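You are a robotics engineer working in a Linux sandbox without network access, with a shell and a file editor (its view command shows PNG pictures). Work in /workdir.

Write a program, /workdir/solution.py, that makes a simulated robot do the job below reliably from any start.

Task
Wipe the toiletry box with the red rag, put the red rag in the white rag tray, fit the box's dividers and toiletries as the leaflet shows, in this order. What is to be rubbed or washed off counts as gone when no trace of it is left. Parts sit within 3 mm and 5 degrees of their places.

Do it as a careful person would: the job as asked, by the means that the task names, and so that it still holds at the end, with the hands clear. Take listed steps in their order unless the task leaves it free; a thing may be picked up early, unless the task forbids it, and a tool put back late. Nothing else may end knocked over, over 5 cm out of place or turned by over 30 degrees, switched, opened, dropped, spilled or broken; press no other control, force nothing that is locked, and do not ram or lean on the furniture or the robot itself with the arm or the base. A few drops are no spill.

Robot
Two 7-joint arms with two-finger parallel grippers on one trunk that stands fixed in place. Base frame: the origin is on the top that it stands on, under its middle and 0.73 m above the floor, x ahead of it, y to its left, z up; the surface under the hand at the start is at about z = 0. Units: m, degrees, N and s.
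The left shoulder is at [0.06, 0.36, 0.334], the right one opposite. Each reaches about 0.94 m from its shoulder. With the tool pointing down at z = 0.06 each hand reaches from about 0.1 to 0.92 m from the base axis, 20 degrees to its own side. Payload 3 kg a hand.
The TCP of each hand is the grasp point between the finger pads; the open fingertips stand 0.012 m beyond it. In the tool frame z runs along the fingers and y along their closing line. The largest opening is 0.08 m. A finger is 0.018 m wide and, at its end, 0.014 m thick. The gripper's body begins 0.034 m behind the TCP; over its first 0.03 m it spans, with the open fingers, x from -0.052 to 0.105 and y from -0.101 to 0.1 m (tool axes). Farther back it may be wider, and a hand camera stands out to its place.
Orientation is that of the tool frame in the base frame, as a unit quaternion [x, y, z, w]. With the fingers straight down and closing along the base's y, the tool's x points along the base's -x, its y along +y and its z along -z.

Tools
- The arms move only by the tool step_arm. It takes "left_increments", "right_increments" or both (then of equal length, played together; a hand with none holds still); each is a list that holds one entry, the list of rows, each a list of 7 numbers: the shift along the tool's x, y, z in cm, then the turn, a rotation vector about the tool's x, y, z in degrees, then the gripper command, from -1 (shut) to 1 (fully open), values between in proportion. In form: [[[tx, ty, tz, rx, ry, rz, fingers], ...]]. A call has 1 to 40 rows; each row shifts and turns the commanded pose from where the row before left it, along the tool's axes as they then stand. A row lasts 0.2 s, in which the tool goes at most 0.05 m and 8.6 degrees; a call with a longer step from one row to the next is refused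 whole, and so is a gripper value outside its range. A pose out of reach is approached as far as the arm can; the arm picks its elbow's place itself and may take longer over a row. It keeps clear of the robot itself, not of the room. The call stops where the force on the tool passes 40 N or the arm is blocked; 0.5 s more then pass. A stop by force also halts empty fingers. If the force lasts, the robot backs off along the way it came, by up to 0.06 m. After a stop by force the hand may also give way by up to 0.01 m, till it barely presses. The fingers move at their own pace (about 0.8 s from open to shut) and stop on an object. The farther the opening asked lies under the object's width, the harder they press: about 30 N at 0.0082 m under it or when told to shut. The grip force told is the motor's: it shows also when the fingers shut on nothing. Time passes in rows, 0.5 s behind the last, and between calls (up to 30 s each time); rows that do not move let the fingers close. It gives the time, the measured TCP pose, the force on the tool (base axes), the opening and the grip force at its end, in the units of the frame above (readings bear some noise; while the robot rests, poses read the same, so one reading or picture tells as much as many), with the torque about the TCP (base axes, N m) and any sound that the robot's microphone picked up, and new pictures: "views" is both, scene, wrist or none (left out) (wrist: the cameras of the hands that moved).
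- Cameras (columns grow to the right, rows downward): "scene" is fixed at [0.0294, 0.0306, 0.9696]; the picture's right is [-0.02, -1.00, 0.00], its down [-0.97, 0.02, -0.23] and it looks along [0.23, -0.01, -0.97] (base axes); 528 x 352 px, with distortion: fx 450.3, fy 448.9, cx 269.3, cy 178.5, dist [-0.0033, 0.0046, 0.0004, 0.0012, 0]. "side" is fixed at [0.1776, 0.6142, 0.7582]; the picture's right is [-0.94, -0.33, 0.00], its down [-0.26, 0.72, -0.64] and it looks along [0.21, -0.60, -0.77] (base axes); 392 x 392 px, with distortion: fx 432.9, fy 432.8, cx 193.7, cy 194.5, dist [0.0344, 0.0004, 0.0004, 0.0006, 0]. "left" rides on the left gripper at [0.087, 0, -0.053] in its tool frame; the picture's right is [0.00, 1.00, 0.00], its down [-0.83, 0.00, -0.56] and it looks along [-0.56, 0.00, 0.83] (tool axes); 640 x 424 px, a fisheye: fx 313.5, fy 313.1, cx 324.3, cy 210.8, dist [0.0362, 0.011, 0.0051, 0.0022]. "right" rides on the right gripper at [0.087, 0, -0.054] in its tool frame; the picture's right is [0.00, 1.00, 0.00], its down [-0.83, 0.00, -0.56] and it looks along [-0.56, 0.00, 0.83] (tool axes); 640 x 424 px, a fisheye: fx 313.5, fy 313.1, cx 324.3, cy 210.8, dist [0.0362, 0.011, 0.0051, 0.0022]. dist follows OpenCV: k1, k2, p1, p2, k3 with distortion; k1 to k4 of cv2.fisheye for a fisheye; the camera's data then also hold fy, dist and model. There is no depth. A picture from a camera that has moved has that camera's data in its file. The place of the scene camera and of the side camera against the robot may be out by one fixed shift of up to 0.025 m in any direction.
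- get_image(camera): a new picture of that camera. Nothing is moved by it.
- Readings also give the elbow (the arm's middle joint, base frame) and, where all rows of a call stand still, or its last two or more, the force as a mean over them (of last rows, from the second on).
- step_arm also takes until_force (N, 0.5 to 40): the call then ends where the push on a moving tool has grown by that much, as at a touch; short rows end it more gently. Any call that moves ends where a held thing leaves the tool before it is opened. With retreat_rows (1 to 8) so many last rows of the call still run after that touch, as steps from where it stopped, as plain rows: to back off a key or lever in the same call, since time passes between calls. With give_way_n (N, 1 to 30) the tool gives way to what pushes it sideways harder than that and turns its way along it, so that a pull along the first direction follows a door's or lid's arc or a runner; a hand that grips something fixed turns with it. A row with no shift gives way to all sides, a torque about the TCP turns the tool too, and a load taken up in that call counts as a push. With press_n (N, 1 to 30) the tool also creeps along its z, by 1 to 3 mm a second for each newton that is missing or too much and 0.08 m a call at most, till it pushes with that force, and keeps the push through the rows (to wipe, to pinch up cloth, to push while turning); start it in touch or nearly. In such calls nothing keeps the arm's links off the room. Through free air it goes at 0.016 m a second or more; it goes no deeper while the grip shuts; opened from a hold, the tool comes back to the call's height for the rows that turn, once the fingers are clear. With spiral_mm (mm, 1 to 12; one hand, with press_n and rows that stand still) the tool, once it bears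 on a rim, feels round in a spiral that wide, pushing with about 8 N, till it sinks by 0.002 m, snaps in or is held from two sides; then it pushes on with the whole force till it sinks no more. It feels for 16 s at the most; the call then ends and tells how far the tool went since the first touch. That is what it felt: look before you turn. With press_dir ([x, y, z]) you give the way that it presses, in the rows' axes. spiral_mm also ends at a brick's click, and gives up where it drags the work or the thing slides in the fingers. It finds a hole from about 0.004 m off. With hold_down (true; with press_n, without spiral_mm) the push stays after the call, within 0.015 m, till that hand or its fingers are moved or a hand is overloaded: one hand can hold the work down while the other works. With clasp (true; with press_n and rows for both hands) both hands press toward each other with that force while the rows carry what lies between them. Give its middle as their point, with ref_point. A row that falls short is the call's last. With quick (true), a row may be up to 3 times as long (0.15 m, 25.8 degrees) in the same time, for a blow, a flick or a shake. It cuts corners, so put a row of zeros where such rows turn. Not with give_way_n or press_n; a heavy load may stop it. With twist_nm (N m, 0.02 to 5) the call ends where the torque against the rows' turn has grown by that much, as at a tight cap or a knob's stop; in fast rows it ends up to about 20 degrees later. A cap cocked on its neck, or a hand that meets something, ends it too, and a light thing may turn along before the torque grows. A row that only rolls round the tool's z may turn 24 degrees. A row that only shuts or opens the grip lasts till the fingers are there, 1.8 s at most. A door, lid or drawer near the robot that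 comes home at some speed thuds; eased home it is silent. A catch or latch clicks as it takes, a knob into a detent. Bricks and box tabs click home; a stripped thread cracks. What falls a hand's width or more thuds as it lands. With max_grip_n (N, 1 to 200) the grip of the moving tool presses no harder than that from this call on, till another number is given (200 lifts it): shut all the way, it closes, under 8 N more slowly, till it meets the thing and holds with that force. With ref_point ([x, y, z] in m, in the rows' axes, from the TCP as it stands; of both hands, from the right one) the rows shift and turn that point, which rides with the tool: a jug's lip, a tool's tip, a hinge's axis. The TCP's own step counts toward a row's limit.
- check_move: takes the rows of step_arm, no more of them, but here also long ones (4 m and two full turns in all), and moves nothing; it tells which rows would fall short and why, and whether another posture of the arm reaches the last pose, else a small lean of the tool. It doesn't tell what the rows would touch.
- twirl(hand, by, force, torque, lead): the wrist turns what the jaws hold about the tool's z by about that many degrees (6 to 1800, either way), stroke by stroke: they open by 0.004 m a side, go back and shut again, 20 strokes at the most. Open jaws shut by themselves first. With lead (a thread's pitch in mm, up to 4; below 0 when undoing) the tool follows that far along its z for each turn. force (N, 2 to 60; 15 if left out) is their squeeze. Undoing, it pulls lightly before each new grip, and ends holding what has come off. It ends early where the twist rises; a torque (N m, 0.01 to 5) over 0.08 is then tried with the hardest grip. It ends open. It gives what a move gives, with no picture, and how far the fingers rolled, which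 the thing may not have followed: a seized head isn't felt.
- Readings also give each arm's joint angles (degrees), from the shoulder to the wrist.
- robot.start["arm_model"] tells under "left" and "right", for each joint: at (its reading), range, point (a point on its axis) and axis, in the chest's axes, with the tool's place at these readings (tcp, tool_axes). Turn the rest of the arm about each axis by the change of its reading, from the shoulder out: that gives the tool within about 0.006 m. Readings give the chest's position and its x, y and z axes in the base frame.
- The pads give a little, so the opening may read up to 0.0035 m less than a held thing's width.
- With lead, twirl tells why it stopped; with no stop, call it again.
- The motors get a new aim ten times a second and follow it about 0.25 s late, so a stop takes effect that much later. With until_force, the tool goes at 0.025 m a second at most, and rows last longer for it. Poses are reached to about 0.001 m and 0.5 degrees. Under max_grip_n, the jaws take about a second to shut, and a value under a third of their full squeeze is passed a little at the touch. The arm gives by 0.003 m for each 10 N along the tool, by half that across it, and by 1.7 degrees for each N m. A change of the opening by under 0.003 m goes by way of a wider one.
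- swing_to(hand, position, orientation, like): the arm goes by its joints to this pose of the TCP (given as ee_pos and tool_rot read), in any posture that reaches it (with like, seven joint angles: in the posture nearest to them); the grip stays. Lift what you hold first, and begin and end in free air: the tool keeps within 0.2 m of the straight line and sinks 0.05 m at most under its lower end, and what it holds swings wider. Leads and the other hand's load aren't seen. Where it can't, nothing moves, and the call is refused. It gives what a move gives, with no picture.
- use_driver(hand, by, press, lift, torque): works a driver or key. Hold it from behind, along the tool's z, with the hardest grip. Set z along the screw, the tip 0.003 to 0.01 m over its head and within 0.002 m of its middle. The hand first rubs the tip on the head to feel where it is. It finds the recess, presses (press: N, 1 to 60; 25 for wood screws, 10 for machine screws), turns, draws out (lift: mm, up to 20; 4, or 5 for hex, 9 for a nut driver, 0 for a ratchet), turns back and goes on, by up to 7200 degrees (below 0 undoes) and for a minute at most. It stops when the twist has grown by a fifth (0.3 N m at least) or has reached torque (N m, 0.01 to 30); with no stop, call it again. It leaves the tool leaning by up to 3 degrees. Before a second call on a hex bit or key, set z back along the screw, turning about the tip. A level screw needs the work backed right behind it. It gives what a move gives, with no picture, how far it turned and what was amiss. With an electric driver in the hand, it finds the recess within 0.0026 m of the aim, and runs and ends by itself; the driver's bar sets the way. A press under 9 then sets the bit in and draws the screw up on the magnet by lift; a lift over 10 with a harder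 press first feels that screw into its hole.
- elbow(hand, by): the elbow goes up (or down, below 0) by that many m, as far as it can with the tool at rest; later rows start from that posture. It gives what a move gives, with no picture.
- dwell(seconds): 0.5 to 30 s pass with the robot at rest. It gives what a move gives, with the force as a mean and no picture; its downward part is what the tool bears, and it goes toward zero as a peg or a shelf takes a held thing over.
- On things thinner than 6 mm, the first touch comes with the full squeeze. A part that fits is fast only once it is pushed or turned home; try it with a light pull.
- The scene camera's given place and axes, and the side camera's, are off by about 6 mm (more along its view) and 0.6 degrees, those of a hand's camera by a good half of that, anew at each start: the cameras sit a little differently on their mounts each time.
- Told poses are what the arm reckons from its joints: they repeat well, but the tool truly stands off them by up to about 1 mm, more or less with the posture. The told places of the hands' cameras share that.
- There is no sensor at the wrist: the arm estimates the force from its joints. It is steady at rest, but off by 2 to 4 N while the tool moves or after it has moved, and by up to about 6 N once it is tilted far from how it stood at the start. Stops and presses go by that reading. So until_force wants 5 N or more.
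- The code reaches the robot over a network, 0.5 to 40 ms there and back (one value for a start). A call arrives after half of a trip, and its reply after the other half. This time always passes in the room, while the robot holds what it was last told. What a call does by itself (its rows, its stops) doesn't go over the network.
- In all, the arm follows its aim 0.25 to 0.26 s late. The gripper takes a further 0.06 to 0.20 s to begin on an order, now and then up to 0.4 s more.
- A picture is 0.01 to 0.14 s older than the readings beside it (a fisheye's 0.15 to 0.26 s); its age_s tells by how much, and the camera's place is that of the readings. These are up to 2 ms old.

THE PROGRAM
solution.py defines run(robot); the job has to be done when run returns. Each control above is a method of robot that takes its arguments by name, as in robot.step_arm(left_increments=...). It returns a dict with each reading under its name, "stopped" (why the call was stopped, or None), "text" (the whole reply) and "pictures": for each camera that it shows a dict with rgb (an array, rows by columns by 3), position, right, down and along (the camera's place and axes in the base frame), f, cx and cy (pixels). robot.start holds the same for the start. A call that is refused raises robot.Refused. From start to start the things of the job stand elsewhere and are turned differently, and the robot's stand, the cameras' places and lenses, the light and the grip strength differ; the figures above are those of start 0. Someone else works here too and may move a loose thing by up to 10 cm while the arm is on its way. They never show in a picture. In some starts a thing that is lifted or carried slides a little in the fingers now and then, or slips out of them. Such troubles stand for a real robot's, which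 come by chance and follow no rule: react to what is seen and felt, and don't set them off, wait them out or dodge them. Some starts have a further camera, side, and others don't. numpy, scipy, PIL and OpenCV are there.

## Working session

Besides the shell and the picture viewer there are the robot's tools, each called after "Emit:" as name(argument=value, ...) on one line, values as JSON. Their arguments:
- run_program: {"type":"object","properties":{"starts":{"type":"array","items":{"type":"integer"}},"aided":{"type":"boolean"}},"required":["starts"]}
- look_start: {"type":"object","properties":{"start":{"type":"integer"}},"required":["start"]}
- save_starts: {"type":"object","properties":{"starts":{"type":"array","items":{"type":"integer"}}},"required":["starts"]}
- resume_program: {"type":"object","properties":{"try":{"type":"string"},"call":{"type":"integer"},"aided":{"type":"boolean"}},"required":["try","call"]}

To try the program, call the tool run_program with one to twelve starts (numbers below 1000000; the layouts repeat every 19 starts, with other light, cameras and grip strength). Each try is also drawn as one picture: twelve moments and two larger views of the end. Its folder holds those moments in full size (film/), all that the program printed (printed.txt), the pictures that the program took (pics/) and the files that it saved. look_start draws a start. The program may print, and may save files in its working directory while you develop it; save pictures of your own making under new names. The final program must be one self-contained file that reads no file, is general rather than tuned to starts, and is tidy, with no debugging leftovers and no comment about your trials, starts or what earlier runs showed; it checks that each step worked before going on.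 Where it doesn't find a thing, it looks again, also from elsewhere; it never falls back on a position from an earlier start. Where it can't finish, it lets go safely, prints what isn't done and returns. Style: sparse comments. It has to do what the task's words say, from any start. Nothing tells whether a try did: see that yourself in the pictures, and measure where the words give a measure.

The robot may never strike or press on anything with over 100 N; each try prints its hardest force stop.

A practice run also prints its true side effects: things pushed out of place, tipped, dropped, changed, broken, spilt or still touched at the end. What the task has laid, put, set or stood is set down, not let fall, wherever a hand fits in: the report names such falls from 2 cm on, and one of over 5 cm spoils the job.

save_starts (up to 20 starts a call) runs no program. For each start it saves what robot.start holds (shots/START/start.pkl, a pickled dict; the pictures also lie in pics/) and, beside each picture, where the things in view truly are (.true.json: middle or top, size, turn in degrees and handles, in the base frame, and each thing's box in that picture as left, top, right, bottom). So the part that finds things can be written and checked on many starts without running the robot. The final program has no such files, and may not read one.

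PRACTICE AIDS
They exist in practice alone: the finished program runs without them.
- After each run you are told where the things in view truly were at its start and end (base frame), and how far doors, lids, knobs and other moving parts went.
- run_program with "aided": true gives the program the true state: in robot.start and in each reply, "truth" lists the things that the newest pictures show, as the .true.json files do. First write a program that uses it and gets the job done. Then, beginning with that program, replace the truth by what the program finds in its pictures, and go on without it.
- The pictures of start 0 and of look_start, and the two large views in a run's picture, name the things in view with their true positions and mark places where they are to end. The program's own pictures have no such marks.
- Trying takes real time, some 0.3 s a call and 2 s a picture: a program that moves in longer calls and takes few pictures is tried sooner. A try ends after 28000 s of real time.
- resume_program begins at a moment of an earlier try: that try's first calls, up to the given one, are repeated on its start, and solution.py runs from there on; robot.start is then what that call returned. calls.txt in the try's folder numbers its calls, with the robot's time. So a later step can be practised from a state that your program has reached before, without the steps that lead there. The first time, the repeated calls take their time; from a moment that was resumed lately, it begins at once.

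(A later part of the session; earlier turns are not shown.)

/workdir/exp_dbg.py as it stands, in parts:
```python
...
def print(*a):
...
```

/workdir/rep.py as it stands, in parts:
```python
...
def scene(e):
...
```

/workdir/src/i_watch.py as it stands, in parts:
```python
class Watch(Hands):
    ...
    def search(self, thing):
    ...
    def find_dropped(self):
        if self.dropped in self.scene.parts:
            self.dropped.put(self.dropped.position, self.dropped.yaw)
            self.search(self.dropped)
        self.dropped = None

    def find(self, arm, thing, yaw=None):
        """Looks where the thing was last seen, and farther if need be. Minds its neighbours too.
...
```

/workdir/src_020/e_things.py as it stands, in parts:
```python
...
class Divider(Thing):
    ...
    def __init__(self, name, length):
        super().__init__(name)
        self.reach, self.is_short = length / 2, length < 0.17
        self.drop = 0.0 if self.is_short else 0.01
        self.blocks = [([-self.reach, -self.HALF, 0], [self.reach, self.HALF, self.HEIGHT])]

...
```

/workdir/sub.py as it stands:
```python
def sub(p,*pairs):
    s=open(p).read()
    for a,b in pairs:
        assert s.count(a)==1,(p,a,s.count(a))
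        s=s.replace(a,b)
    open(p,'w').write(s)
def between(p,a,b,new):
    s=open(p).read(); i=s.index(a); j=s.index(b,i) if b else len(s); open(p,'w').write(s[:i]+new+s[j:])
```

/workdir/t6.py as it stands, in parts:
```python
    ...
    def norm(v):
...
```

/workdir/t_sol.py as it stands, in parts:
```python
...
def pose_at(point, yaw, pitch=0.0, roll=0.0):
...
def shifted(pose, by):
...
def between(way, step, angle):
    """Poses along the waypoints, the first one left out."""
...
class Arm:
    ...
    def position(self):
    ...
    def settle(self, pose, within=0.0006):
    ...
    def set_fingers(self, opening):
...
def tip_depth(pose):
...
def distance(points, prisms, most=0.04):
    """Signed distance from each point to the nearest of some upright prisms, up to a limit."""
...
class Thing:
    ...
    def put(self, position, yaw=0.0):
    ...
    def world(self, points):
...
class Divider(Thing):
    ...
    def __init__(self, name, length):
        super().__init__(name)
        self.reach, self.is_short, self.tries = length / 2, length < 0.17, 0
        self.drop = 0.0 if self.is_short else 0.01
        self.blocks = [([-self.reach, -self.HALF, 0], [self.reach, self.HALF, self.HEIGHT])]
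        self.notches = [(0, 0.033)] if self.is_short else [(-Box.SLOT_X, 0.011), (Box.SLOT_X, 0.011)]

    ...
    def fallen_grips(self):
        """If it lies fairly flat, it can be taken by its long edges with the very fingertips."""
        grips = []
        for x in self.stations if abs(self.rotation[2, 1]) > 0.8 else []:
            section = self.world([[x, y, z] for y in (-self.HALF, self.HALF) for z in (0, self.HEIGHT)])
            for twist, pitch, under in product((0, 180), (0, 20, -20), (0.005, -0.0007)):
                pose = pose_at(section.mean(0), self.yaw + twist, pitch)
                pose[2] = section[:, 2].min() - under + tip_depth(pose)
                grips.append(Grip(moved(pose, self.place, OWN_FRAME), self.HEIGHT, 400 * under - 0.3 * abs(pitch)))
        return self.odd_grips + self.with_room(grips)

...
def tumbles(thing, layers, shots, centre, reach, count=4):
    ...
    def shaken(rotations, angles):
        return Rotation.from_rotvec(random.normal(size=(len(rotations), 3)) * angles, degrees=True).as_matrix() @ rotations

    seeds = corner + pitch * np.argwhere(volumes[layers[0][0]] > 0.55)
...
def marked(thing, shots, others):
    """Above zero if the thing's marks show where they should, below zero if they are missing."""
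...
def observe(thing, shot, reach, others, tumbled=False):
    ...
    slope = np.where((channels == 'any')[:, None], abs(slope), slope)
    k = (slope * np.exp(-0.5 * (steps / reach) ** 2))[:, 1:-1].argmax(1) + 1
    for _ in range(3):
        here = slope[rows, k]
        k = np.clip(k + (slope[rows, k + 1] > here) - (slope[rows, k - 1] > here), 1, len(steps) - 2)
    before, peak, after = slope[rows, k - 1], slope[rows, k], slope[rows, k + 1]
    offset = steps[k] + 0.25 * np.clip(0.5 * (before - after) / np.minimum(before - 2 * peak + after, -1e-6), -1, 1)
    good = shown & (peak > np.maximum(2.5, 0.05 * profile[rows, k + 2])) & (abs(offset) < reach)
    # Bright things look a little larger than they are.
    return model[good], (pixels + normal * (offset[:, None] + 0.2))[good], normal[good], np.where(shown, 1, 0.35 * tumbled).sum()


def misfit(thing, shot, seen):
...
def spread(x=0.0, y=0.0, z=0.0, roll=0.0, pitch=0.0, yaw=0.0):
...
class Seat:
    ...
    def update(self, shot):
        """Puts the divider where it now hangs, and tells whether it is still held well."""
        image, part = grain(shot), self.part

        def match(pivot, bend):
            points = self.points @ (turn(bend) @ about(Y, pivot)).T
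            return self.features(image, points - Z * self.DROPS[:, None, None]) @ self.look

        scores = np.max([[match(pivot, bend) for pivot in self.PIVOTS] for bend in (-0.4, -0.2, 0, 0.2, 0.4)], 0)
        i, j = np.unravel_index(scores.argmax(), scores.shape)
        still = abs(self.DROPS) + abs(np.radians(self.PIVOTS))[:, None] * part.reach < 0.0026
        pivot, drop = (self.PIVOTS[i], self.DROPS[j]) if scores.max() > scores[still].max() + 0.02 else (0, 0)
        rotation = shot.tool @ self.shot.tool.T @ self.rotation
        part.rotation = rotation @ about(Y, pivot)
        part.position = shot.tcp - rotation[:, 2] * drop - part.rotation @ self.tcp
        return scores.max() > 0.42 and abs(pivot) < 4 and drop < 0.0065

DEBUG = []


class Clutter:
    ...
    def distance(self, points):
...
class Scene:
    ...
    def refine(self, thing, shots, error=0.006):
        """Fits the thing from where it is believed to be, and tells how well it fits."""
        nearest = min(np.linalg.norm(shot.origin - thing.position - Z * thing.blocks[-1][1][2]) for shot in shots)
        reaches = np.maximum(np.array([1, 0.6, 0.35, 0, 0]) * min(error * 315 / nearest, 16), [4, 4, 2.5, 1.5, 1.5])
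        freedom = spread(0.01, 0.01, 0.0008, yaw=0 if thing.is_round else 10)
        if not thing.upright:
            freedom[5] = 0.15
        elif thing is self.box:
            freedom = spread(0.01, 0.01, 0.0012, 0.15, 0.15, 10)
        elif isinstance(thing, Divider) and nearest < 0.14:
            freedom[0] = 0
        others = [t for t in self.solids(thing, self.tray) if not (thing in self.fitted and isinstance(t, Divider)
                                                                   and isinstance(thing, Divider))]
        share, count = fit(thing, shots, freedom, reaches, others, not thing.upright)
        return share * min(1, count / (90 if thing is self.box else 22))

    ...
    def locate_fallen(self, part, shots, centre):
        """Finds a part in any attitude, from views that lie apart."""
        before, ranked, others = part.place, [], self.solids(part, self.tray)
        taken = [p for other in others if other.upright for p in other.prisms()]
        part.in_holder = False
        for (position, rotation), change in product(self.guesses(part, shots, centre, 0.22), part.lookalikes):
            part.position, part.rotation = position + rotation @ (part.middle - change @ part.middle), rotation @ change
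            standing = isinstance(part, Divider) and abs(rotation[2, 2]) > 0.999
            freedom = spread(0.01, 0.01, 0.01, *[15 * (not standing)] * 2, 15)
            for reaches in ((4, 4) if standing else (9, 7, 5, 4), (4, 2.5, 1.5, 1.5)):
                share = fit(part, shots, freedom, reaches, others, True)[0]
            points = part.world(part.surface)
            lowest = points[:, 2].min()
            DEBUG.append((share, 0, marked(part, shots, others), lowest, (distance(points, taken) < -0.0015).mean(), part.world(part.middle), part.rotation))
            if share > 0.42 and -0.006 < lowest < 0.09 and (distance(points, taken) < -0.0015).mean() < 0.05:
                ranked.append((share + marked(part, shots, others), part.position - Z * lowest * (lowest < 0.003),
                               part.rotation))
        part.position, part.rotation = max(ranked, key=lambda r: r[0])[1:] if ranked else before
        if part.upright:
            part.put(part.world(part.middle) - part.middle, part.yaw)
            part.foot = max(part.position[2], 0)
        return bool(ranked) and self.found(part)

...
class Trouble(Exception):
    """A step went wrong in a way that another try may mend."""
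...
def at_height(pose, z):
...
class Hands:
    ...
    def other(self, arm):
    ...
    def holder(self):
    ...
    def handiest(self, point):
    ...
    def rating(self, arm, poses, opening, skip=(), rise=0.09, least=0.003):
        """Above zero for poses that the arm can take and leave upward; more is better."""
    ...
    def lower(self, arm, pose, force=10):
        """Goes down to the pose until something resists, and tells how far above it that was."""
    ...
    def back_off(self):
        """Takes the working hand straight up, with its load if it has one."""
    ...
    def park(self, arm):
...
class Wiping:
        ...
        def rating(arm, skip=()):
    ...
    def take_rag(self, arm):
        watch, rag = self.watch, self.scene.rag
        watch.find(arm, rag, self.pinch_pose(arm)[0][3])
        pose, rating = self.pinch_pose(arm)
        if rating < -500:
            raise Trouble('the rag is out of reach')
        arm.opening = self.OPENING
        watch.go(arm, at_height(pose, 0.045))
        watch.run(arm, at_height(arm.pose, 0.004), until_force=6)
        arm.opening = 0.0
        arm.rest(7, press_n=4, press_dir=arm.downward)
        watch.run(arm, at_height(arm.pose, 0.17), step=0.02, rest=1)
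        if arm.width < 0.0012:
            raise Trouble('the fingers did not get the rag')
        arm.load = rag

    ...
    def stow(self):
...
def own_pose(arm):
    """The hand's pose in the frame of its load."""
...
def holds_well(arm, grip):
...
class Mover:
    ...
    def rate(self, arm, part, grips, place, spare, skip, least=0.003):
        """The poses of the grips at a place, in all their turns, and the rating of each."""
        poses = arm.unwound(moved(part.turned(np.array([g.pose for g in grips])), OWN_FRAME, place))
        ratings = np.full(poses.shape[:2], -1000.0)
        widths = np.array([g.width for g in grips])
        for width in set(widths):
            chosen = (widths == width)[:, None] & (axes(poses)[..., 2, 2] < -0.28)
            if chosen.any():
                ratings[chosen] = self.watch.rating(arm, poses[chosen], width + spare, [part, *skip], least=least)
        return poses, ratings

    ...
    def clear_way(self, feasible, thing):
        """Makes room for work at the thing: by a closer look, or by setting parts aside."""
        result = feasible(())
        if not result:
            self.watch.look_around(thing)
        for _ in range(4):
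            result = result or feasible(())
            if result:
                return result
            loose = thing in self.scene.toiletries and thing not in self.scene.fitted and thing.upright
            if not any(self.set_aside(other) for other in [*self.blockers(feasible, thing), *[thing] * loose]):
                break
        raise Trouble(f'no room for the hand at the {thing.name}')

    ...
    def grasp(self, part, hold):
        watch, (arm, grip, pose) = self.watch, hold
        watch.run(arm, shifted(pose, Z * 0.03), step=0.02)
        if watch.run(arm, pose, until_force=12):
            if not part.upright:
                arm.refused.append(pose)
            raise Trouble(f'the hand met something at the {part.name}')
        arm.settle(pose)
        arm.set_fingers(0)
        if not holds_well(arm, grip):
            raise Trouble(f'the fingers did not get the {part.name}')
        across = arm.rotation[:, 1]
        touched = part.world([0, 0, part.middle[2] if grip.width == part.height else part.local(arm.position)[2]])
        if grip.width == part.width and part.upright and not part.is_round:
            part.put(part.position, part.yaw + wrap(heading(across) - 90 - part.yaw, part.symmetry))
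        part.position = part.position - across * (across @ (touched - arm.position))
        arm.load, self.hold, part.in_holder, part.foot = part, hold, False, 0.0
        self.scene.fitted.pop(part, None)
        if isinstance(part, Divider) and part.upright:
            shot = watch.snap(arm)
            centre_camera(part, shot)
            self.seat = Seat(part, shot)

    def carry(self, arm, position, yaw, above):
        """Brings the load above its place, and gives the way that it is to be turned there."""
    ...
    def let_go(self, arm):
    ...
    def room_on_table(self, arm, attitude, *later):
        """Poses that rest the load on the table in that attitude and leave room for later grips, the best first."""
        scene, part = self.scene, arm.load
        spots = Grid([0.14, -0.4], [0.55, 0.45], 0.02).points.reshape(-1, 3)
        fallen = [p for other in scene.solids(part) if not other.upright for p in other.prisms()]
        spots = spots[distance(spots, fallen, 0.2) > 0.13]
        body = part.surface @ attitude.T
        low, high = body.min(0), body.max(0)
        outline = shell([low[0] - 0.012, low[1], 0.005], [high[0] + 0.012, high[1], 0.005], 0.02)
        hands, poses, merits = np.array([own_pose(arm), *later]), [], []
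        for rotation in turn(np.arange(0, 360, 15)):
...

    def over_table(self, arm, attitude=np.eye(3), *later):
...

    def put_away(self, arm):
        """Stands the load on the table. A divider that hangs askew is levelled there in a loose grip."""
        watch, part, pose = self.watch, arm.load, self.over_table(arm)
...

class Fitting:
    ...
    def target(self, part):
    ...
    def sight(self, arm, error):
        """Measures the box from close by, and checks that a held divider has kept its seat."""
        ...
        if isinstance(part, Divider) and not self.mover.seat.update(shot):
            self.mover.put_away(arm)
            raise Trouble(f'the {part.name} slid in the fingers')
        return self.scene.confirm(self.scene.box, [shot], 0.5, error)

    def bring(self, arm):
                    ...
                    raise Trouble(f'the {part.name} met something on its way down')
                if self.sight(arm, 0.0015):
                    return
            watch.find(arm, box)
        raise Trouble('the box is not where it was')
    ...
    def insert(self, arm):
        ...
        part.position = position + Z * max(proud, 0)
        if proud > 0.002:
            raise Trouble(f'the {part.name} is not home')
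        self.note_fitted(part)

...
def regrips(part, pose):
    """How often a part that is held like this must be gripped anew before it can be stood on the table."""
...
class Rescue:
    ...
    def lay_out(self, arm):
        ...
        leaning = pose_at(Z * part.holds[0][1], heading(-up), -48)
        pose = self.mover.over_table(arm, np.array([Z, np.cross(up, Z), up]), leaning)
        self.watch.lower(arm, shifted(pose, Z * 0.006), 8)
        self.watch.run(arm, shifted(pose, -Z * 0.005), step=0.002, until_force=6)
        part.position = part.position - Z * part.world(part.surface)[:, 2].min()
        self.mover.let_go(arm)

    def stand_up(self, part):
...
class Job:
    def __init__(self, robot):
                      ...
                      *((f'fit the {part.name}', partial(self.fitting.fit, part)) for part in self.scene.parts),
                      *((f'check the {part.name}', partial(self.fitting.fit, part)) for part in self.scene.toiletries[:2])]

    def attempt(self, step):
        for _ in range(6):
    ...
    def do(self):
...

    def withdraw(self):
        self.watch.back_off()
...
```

```bash
cd /workdir; cat > e1.py <<'E'
from sub import *
sub('src/k_move.py',
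("""            if chosen.any():
                ratings[chosen] = self.watch.rating(arm, poses[chosen], width + spare, [part, *skip], least=least)
""","""            openings = [width + spare] if part.upright else [width + spare, width]
            if chosen.any():
                ratings[chosen] = np.min([self.watch.rating(arm, poses[chosen], opening, [part, *skip], least=least)
                                          for opening in openings], 0)
"""),
("""        if watch.run(arm, pose, until_force=12):
            if not part.upright:
                arm.refused.append(pose)
            raise Trouble(f'the hand met something at the {part.name}')
        arm.settle(pose)
        arm.set_fingers(0)
        if not holds_well(arm, grip):
""","""        if not part.upright:
            arm.refused.append(pose)
        if watch.run(arm, pose, until_force=12) and (part.upright or arm.position[2] > pose[2] + 0.003):
            raise Trouble(f'the hand met something at the {part.name}')
        if part.upright:
            arm.settle(pose)
        arm.set_fingers(0)
        if not holds_well(arm, grip):
"""),
("""        spots = spots[distance(spots, fallen, 0.2) > 0.13]
""","""        from_other = np.linalg.norm((spots - self.watch.other(arm).shoulder)[:, :2], axis=1)
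        spots = spots[(distance(spots, fallen, 0.2) > 0.13) & (from_other > 0.3)]
"""),
("""    def put_away(self, arm):
""","""    def lay_down(self, arm, attitude, *later):
        part, pose = arm.load, self.over_table(arm, attitude, *later)
        self.watch.lower(arm, shifted(pose, Z * 0.006), 8)
        self.watch.run(arm, shifted(pose, -Z * 0.005), step=0.002, until_force=6)
        part.position = part.position - Z * part.world(part.surface)[:, 2].min()
        self.let_go(arm)

    def put_away(self, arm):
"""))
sub('src/m_rescue.py',
("""        pose = self.mover.over_table(arm, np.array([Z, np.cross(up, Z), up]), leaning)
        self.watch.lower(arm, shifted(pose, Z * 0.006), 8)
        self.watch.run(arm, shifted(pose, -Z * 0.005), step=0.002, until_force=6)
        part.position = part.position - Z * part.world(part.surface)[:, 2].min()
        self.mover.let_go(arm)
""","""        self.mover.lay_down(arm, np.array([Z, np.cross(up, Z), up]), leaning)
"""))
sub('src/e_things.py',
("""            for twist, pitch, under in product((0, 180), (0, 20, -20), (0.005, -0.0007)):
                pose = pose_at(section.mean(0), self.yaw + twist, pitch)
                pose[2] = section[:, 2].min() - under + tip_depth(pose)
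""","""            lowest = section[:, 2].min() * (section[:, 2].min() > 0.004)
            for twist, pitch, under in product((0, 180), (0, 20, -20), (0.005, -0.0015 * (lowest > 0))):
                pose = pose_at(section.mean(0), self.yaw + twist, pitch)
                pose[2] = max(lowest - under, 0.0005) + tip_depth(pose)
"""),
("self.reach, self.is_short, self.tries = length / 2, length < 0.17, 0","self.reach, self.is_short = length / 2, length < 0.17\n        self.tries = self.slides = 0"))
sub('src/f_find.py',
("return scores.max() > 0.42 and abs(pivot) < 4","return scores.max() > 0.42 - 0.12 * part.slides and abs(pivot) < 4"),
("""        return Rotation.from_rotvec(random.normal(size=(len(rotations), 3)) * angles, degrees=True).as_matrix() @ rotations
""","""        twists = random.normal(size=(len(rotations), 3)) * angles
        return Rotation.from_rotvec(twists, degrees=True).as_matrix() @ rotations
"""),
("""    # Bright things look a little larger than they are.
    return model[good], (pixels + normal * (offset[:, None] + 0.2))[good], normal[good], np.where(shown, 1, 0.35 * tumbled).sum()
""","""    # Bright things look a little larger than they are.
    pixels = pixels + normal * (offset[:, None] + 0.2)
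    return model[good], pixels[good], normal[good], np.where(shown, 1, 0.35 * tumbled).sum()
"""))
sub('src/g_scene.py',
("\nDEBUG = []\n",""),
("            DEBUG.append((share, 0, marked(part, shots, others), lowest, (distance(points, taken) < -0.0015).mean(), part.world(part.middle), part.rotation))\n",""),
("""        elif thing is self.box:
            freedom = spread(0.01, 0.01, 0.0012, 0.15, 0.15, 10)
""","""        elif thing is self.box:
            thing.put(thing.position * [1, 1, 0], thing.yaw)
            freedom = spread(0.01, 0.01, 0.0012, 0.15, 0.15, 10)
"""))
sub('src/l_fit.py',
("""            self.mover.put_away(arm)
            raise Trouble(f'the {part.name} slid in the fingers')
""","""            part.slides += 1
            self.mover.put_away(arm)
            raise Trouble(f'the {part.name} slid in the fingers')
"""),
("""        for _ in range(4):
            self.mover.carry(arm, *self.target(part), 0.15 - part.drop)
""","""        for tries in range(4):
            self.mover.carry(arm, *self.target(part), 0.15 - part.drop)
"""),
("""                if self.sight(arm, 0.0015):
                    return
""","""                # From this close the load may hide too much of the box.
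                if self.sight(arm, 0.0015) or tries > isinstance(part, Divider):
                    return
"""),
("""        if proud > 0.002:
            raise Trouble(f'the {part.name} is not home')
""","""        if proud < -0.003:
            self.watch.dropped = part
        if not -0.003 <= proud < 0.002:
            raise Trouble(f'the {part.name} is not home')
"""))
sub('src/i_watch.py',
("""        if self.dropped in self.scene.parts:
            self.dropped.put(self.dropped.position, self.dropped.yaw)
            self.search(self.dropped)
        self.dropped = None
""","""        if self.dropped is self.scene.rag:
            self.find(self.handiest(self.dropped.position), self.dropped)
        elif self.dropped:
            self.dropped.put(self.dropped.position, self.dropped.yaw)
            self.search(self.dropped)
        self.dropped = None
"""))
sub('src/j_wipe.py',
("""        if rating < -500:
            raise Trouble('no room for wiping')
""","""        if rating < -500:
            self.stow()
            raise Trouble('no room for wiping')
"""))
between('src/n_run.py','    def withdraw(self):',None,'''    def empty(self, arm):
        """Puts down whatever the hand still holds."""
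        watch, load = self.watch, arm.load
        with suppress(Trouble, Failure):
            if load is self.scene.rag:
                self.wiping.stow()
            elif regrips(load, own_pose(arm)):
                self.mover.lay_down(arm, load.rotation)
            else:
                self.mover.put_away(arm)
        if arm.load:
            watch.lower(arm, at_height(arm.pose, 0.015), 6)
            arm.load = None
            arm.set_fingers(arm.width + 0.014)

    def withdraw(self):
        watch = self.watch
        if watch.holder():
            with suppress(Trouble):
                self.empty(watch.holder())
        watch.back_off()
        if watch.active:
            with suppress(Trouble):
                watch.park(watch.active)


def run(robot):
    job = Job(robot)
    try:
        job.do()
    except (Failure, robot.Refused) as reason:
        print(f'Stopped: {reason}. Not done:', '; '.join(name for name, _ in job.steps))
    with suppress(robot.Refused):
        job.withdraw()
''')
sub('src/n_run.py',
("""                      *((f'check the {part.name}', partial(self.fitting.fit, part)) for part in self.scene.toiletries[:2])]
""","""                      *((f'check the {part.name}', partial(self.fitting.fit, part))
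                        for part in self.scene.toiletries[:-1])]
"""))
E
python3 e1.py && cat src/*.py > t_sol.py && python3 -c "import t_sol" && awk 'length>120{print FILENAME": "FNR}' src/*.py; cat t12.py | head -70
```

```text
from replay import *
def setpose(a,pose):
    a.state=dict(a.state); a.state[a.side+'_ee_pos']=pose[:3].copy(); a.state[a.side+'_tool_rot']=Rotation.from_matrix(axes(pose)).as_quat(); a.angles=pose[3:].copy()
def setw(a,wd): a.state=dict(a.state); a.state[a.side+'_gripper_width']=wd
def goto(a,pose):
    if a.load:
        p,r=(a.load.position-a.position)@a.rotation,a.rotation.T@a.load.rotation
    setpose(a,pose)
    if a.load: a.load.position,a.load.rotation=a.position+a.rotation@p,a.rotation@r
def emulate(w,part,verbose=True):
    m=Mover(w); R=Rescue(w,m); t=time.time()
    for a in w.arms: a.load=None; setpose(a,w.PARK[a.side])
    for _ in range(4):
        a=w.holder()
        if not a:
            t=time.time(); hold=R.plan(part,())
            if not hold: print('  NO PLAN %.1fs'%(time.time()-t)); return False
            a=hold.arm; print('  plan %.1fs'%(time.time()-t),a.side,'grip',hold.grip.pose.round(3),hold.grip.width,'hand',hold.pose.round(3),'regrips',regrips(part,hold.grip.pose))
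            setpose(a,hold.pose); a.load=part; setw(a,hold.grip.width)
        held=own_pose(a); t=time.time()
        if not regrips(part,held):
            ps=m.room_on_table(a,np.eye(3)); print('  room %.1fs'%(time.time()-t),len(ps),ps[0].round(2) if len(ps) else ''); a.load=None
            return len(ps)>0
        if isinstance(part,Divider):
            done=False
            for g in islice(R.partners(part,held,a.width),0,12,2):
                ms=R.meetings(a,g)
                if ms:
                    goto(a,a.unwound(ms[0])); b=w.other(a); setpose(b,b.unwound(moved(g.pose,OWN_FRAME,part.place))); setw(b,g.width)
                    print('  meet %.1fs'%(time.time()-t),'giver',a.pose.round(2),'taker',b.pose.round(2),'grip',g.pose.round(3),g.width,'gap %.3f'%hand_gap(a.pose,a.width+.02,b.pose,g.width+.02))
                    a.load,b.load=None,part; done=True; break
            if not done: print('  NO MEETING %.1fs'%(time.time()-t)); return False
        else:
            up=held_side(held); ps=m.room_on_table(a,np.array([Z,np.cross(up,Z),up]),pose_at(Z*part.holds[0][1],heading(-up),-48))
            print('  lay %.1fs'%(time.time()-t),len(ps),ps[0].round(2) if len(ps) else '')
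            if not len(ps): return False
            goto(a,ps[0]); a.load=None
    print('  LOOP')
if __name__=='__main__':
  for run,name,i in (('021_start19','long divider',28),('021_start24','lotion bottle',42)):
    w,log,ok=stock(run); sc=w.scene
    for e in log[7:]: sc.clutter.carve(shot_of(w,e))
    shots=[shot_of(w,e) for e in log[i:i+3]]
    for t in (sc.box,*sc.parts):
        if t.name in log[i]['belief']: t.position,t.rotation=log[i]['belief'][t.name]
    sc.rag.cells=sc.rag.cells-sc.rag.position+sc.tray.position
    part=[p for p in sc.parts if p.name==name][0]; part.foot=0; c=log[i]['pos']*[1,1,0]
    part.position=c
    t=time.time(); print(sc.locate_fallen(part,shots,c),part.world(part.middle),np.degrees(np.arccos(part.rotation[2,2])),time.time()-t)
    pickle.dump(sc,open(f'v/{run}.pkl','wb'))
    emulate(w,part)
```

```bash
cd /workdir; python3 - <<'E'
from sub import *
sub('src/l_fit.py',("or tries > isinstance(part, Divider):","or tries >= 2:"))
E
cp -r src src_023; cat src/*.py exp_dbg.py > solution.py; python3 -c "import solution"; timeout 500 python3 off2.py 2>&1 | cut -c1-230
```

```text
1 8 wipe r [(8, 16, 14), (14, 18, 19)] | fir:l p9 h29 g4 | sec:l p10 h29 g4 | lon:l p10 h38 g13 | bal:r p43 h64 g26 | lot:r p10 h78 g34 | ton:l p43 h88 g13
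2 8 wipe r [(18, 20, 16), (20, 21, 23)] | fir:r p10 h29 g4 | sec:l p10 h29 g4 | lon:l p0 h33 g8 | bal:r p57 h64 g18 | lot:l p31 h78 g6 | ton:l p43 h88 g40
3 10 wipe r [(16, 21, 4), (20, 23, 15)] | fir:l p20 h33 g4 | sec:l p20 h33 g5 | LOOK | FAIL long divider | bal:l p10 h64 g22 | lot:l p10 h78 g5 | ton:l p44 h88 g16
4 8 wipe r [(18, 19, -1000), (21, 17, 23)] | fir:l p10 h29 g4 | sec:r p10 h29 g4 | lon:r p10 h38 g13 | bal:r p0 h64 g40 | lot:r p32 h78 g19 | ton:l p44 h88 g8
5 8 wipe l [(18, 21, 23), (20, 18, 23)] | fir:l p10 h29 g4 | sec:l p10 h29 g4 | lon:l p0 h33 g9 | bal:l p-10 h64 g18 | lot:r p10 h78 g21 | ton:l p44 h88 g40
6 8 wipe r [(19, 21, -1000), (22, 16, 21)] | fir:r p0 h42 g5 | sec:r p0 h42 g5 | lon:r p10 h38 g12 | bal:l p32 h64 g21 | lot:r p10 h78 g40 | ton:r p72 h120 g9
8 8 wipe r [(19, 21, 21), (21, 23, 23)] | fir:l p0 h42 g5 | sec:l p0 h42 g5 | lon:l p0 h33 g9 | bal:r p58 h64 g7 | lot:l p32 h78 g11 | ton:l p44 h88 g21
9 8 wipe r [(17, 21, 11), (20, 17, 23)] | fir:r p10 h29 g4 | sec:r p10 h29 g4 | lon:l p0 h33 g9 | bal:r p9 h64 g16 | lot:l p10 h78 g21 | ton:r p43 h88 g29
10 8 wipe r [(9, 21, 18), (11, 18, 23)] | fir:l p9 h29 g4 | sec:r p0 h29 g5 | lon:r p0 h33 g9 | bal:l p20 h64 g31 | lot:r p10 h78 g40 | ton:r p20 h106 g11
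11 9 wipe r [(12, 21, 20), (18, 23, 22)] | fir:l p10 h29 g4 | sec:l p10 h29 g4 | lon:l p0 h33 g9 | bal:r p10 h64 g23 | lot:l p44 h78 g20 | ton:r p32 h120 g14
13 8 wipe r [(19, 20, -1000), (20, 21, 20)] | fir:r p10 h33 g4 | sec:r p9 h29 g3 | lon:l p0 h33 g8 | bal:l p-10 h64 g19 | lot:l p-20 h78 g11 | ton:r p43 h88 g39
14 8 wipe l [(18, 18, 21), (19, 21, 19)] | fir:l p10 h29 g4 | sec:l p10 h29 g4 | lon:l p0 h33 g9 | bal:l p-10 h64 g17 | lot:l p32 h78 g19 | ton:l p43 h88 g25
16 13 wipe l [(13, 20, 19), (14, 23, 21)] | fir:r p19 h33 g3 | sec:r p10 h29 g4 | lon:l p0 h33 g10 | LOOK | ASIDE balm->[ 0.46 -0.14] | bal:l p10 h64 g22 | lot:r p10 h78 g15 | ton:l p44 h88 g18
17 8 wipe r [(13, 18, -1000), (18, 18, 23)] | fir:r p20 h33 g4 | sec:r p9 h29 g3 | lon:l p10 h38 g12 | bal:r p10 h64 g29 | lot:l p10 h78 g29 | ton:l p43 h88 g20
18 8 wipe l [(18, 21, 22), (21, 18, 23)] | fir:l p10 h29 g4 | sec:l p9 h29 g4 | lon:l p0 h33 g9 | bal:l p10 h64 g36 | lot:l p0 h78 g18 | ton:l p44 h88 g30
```

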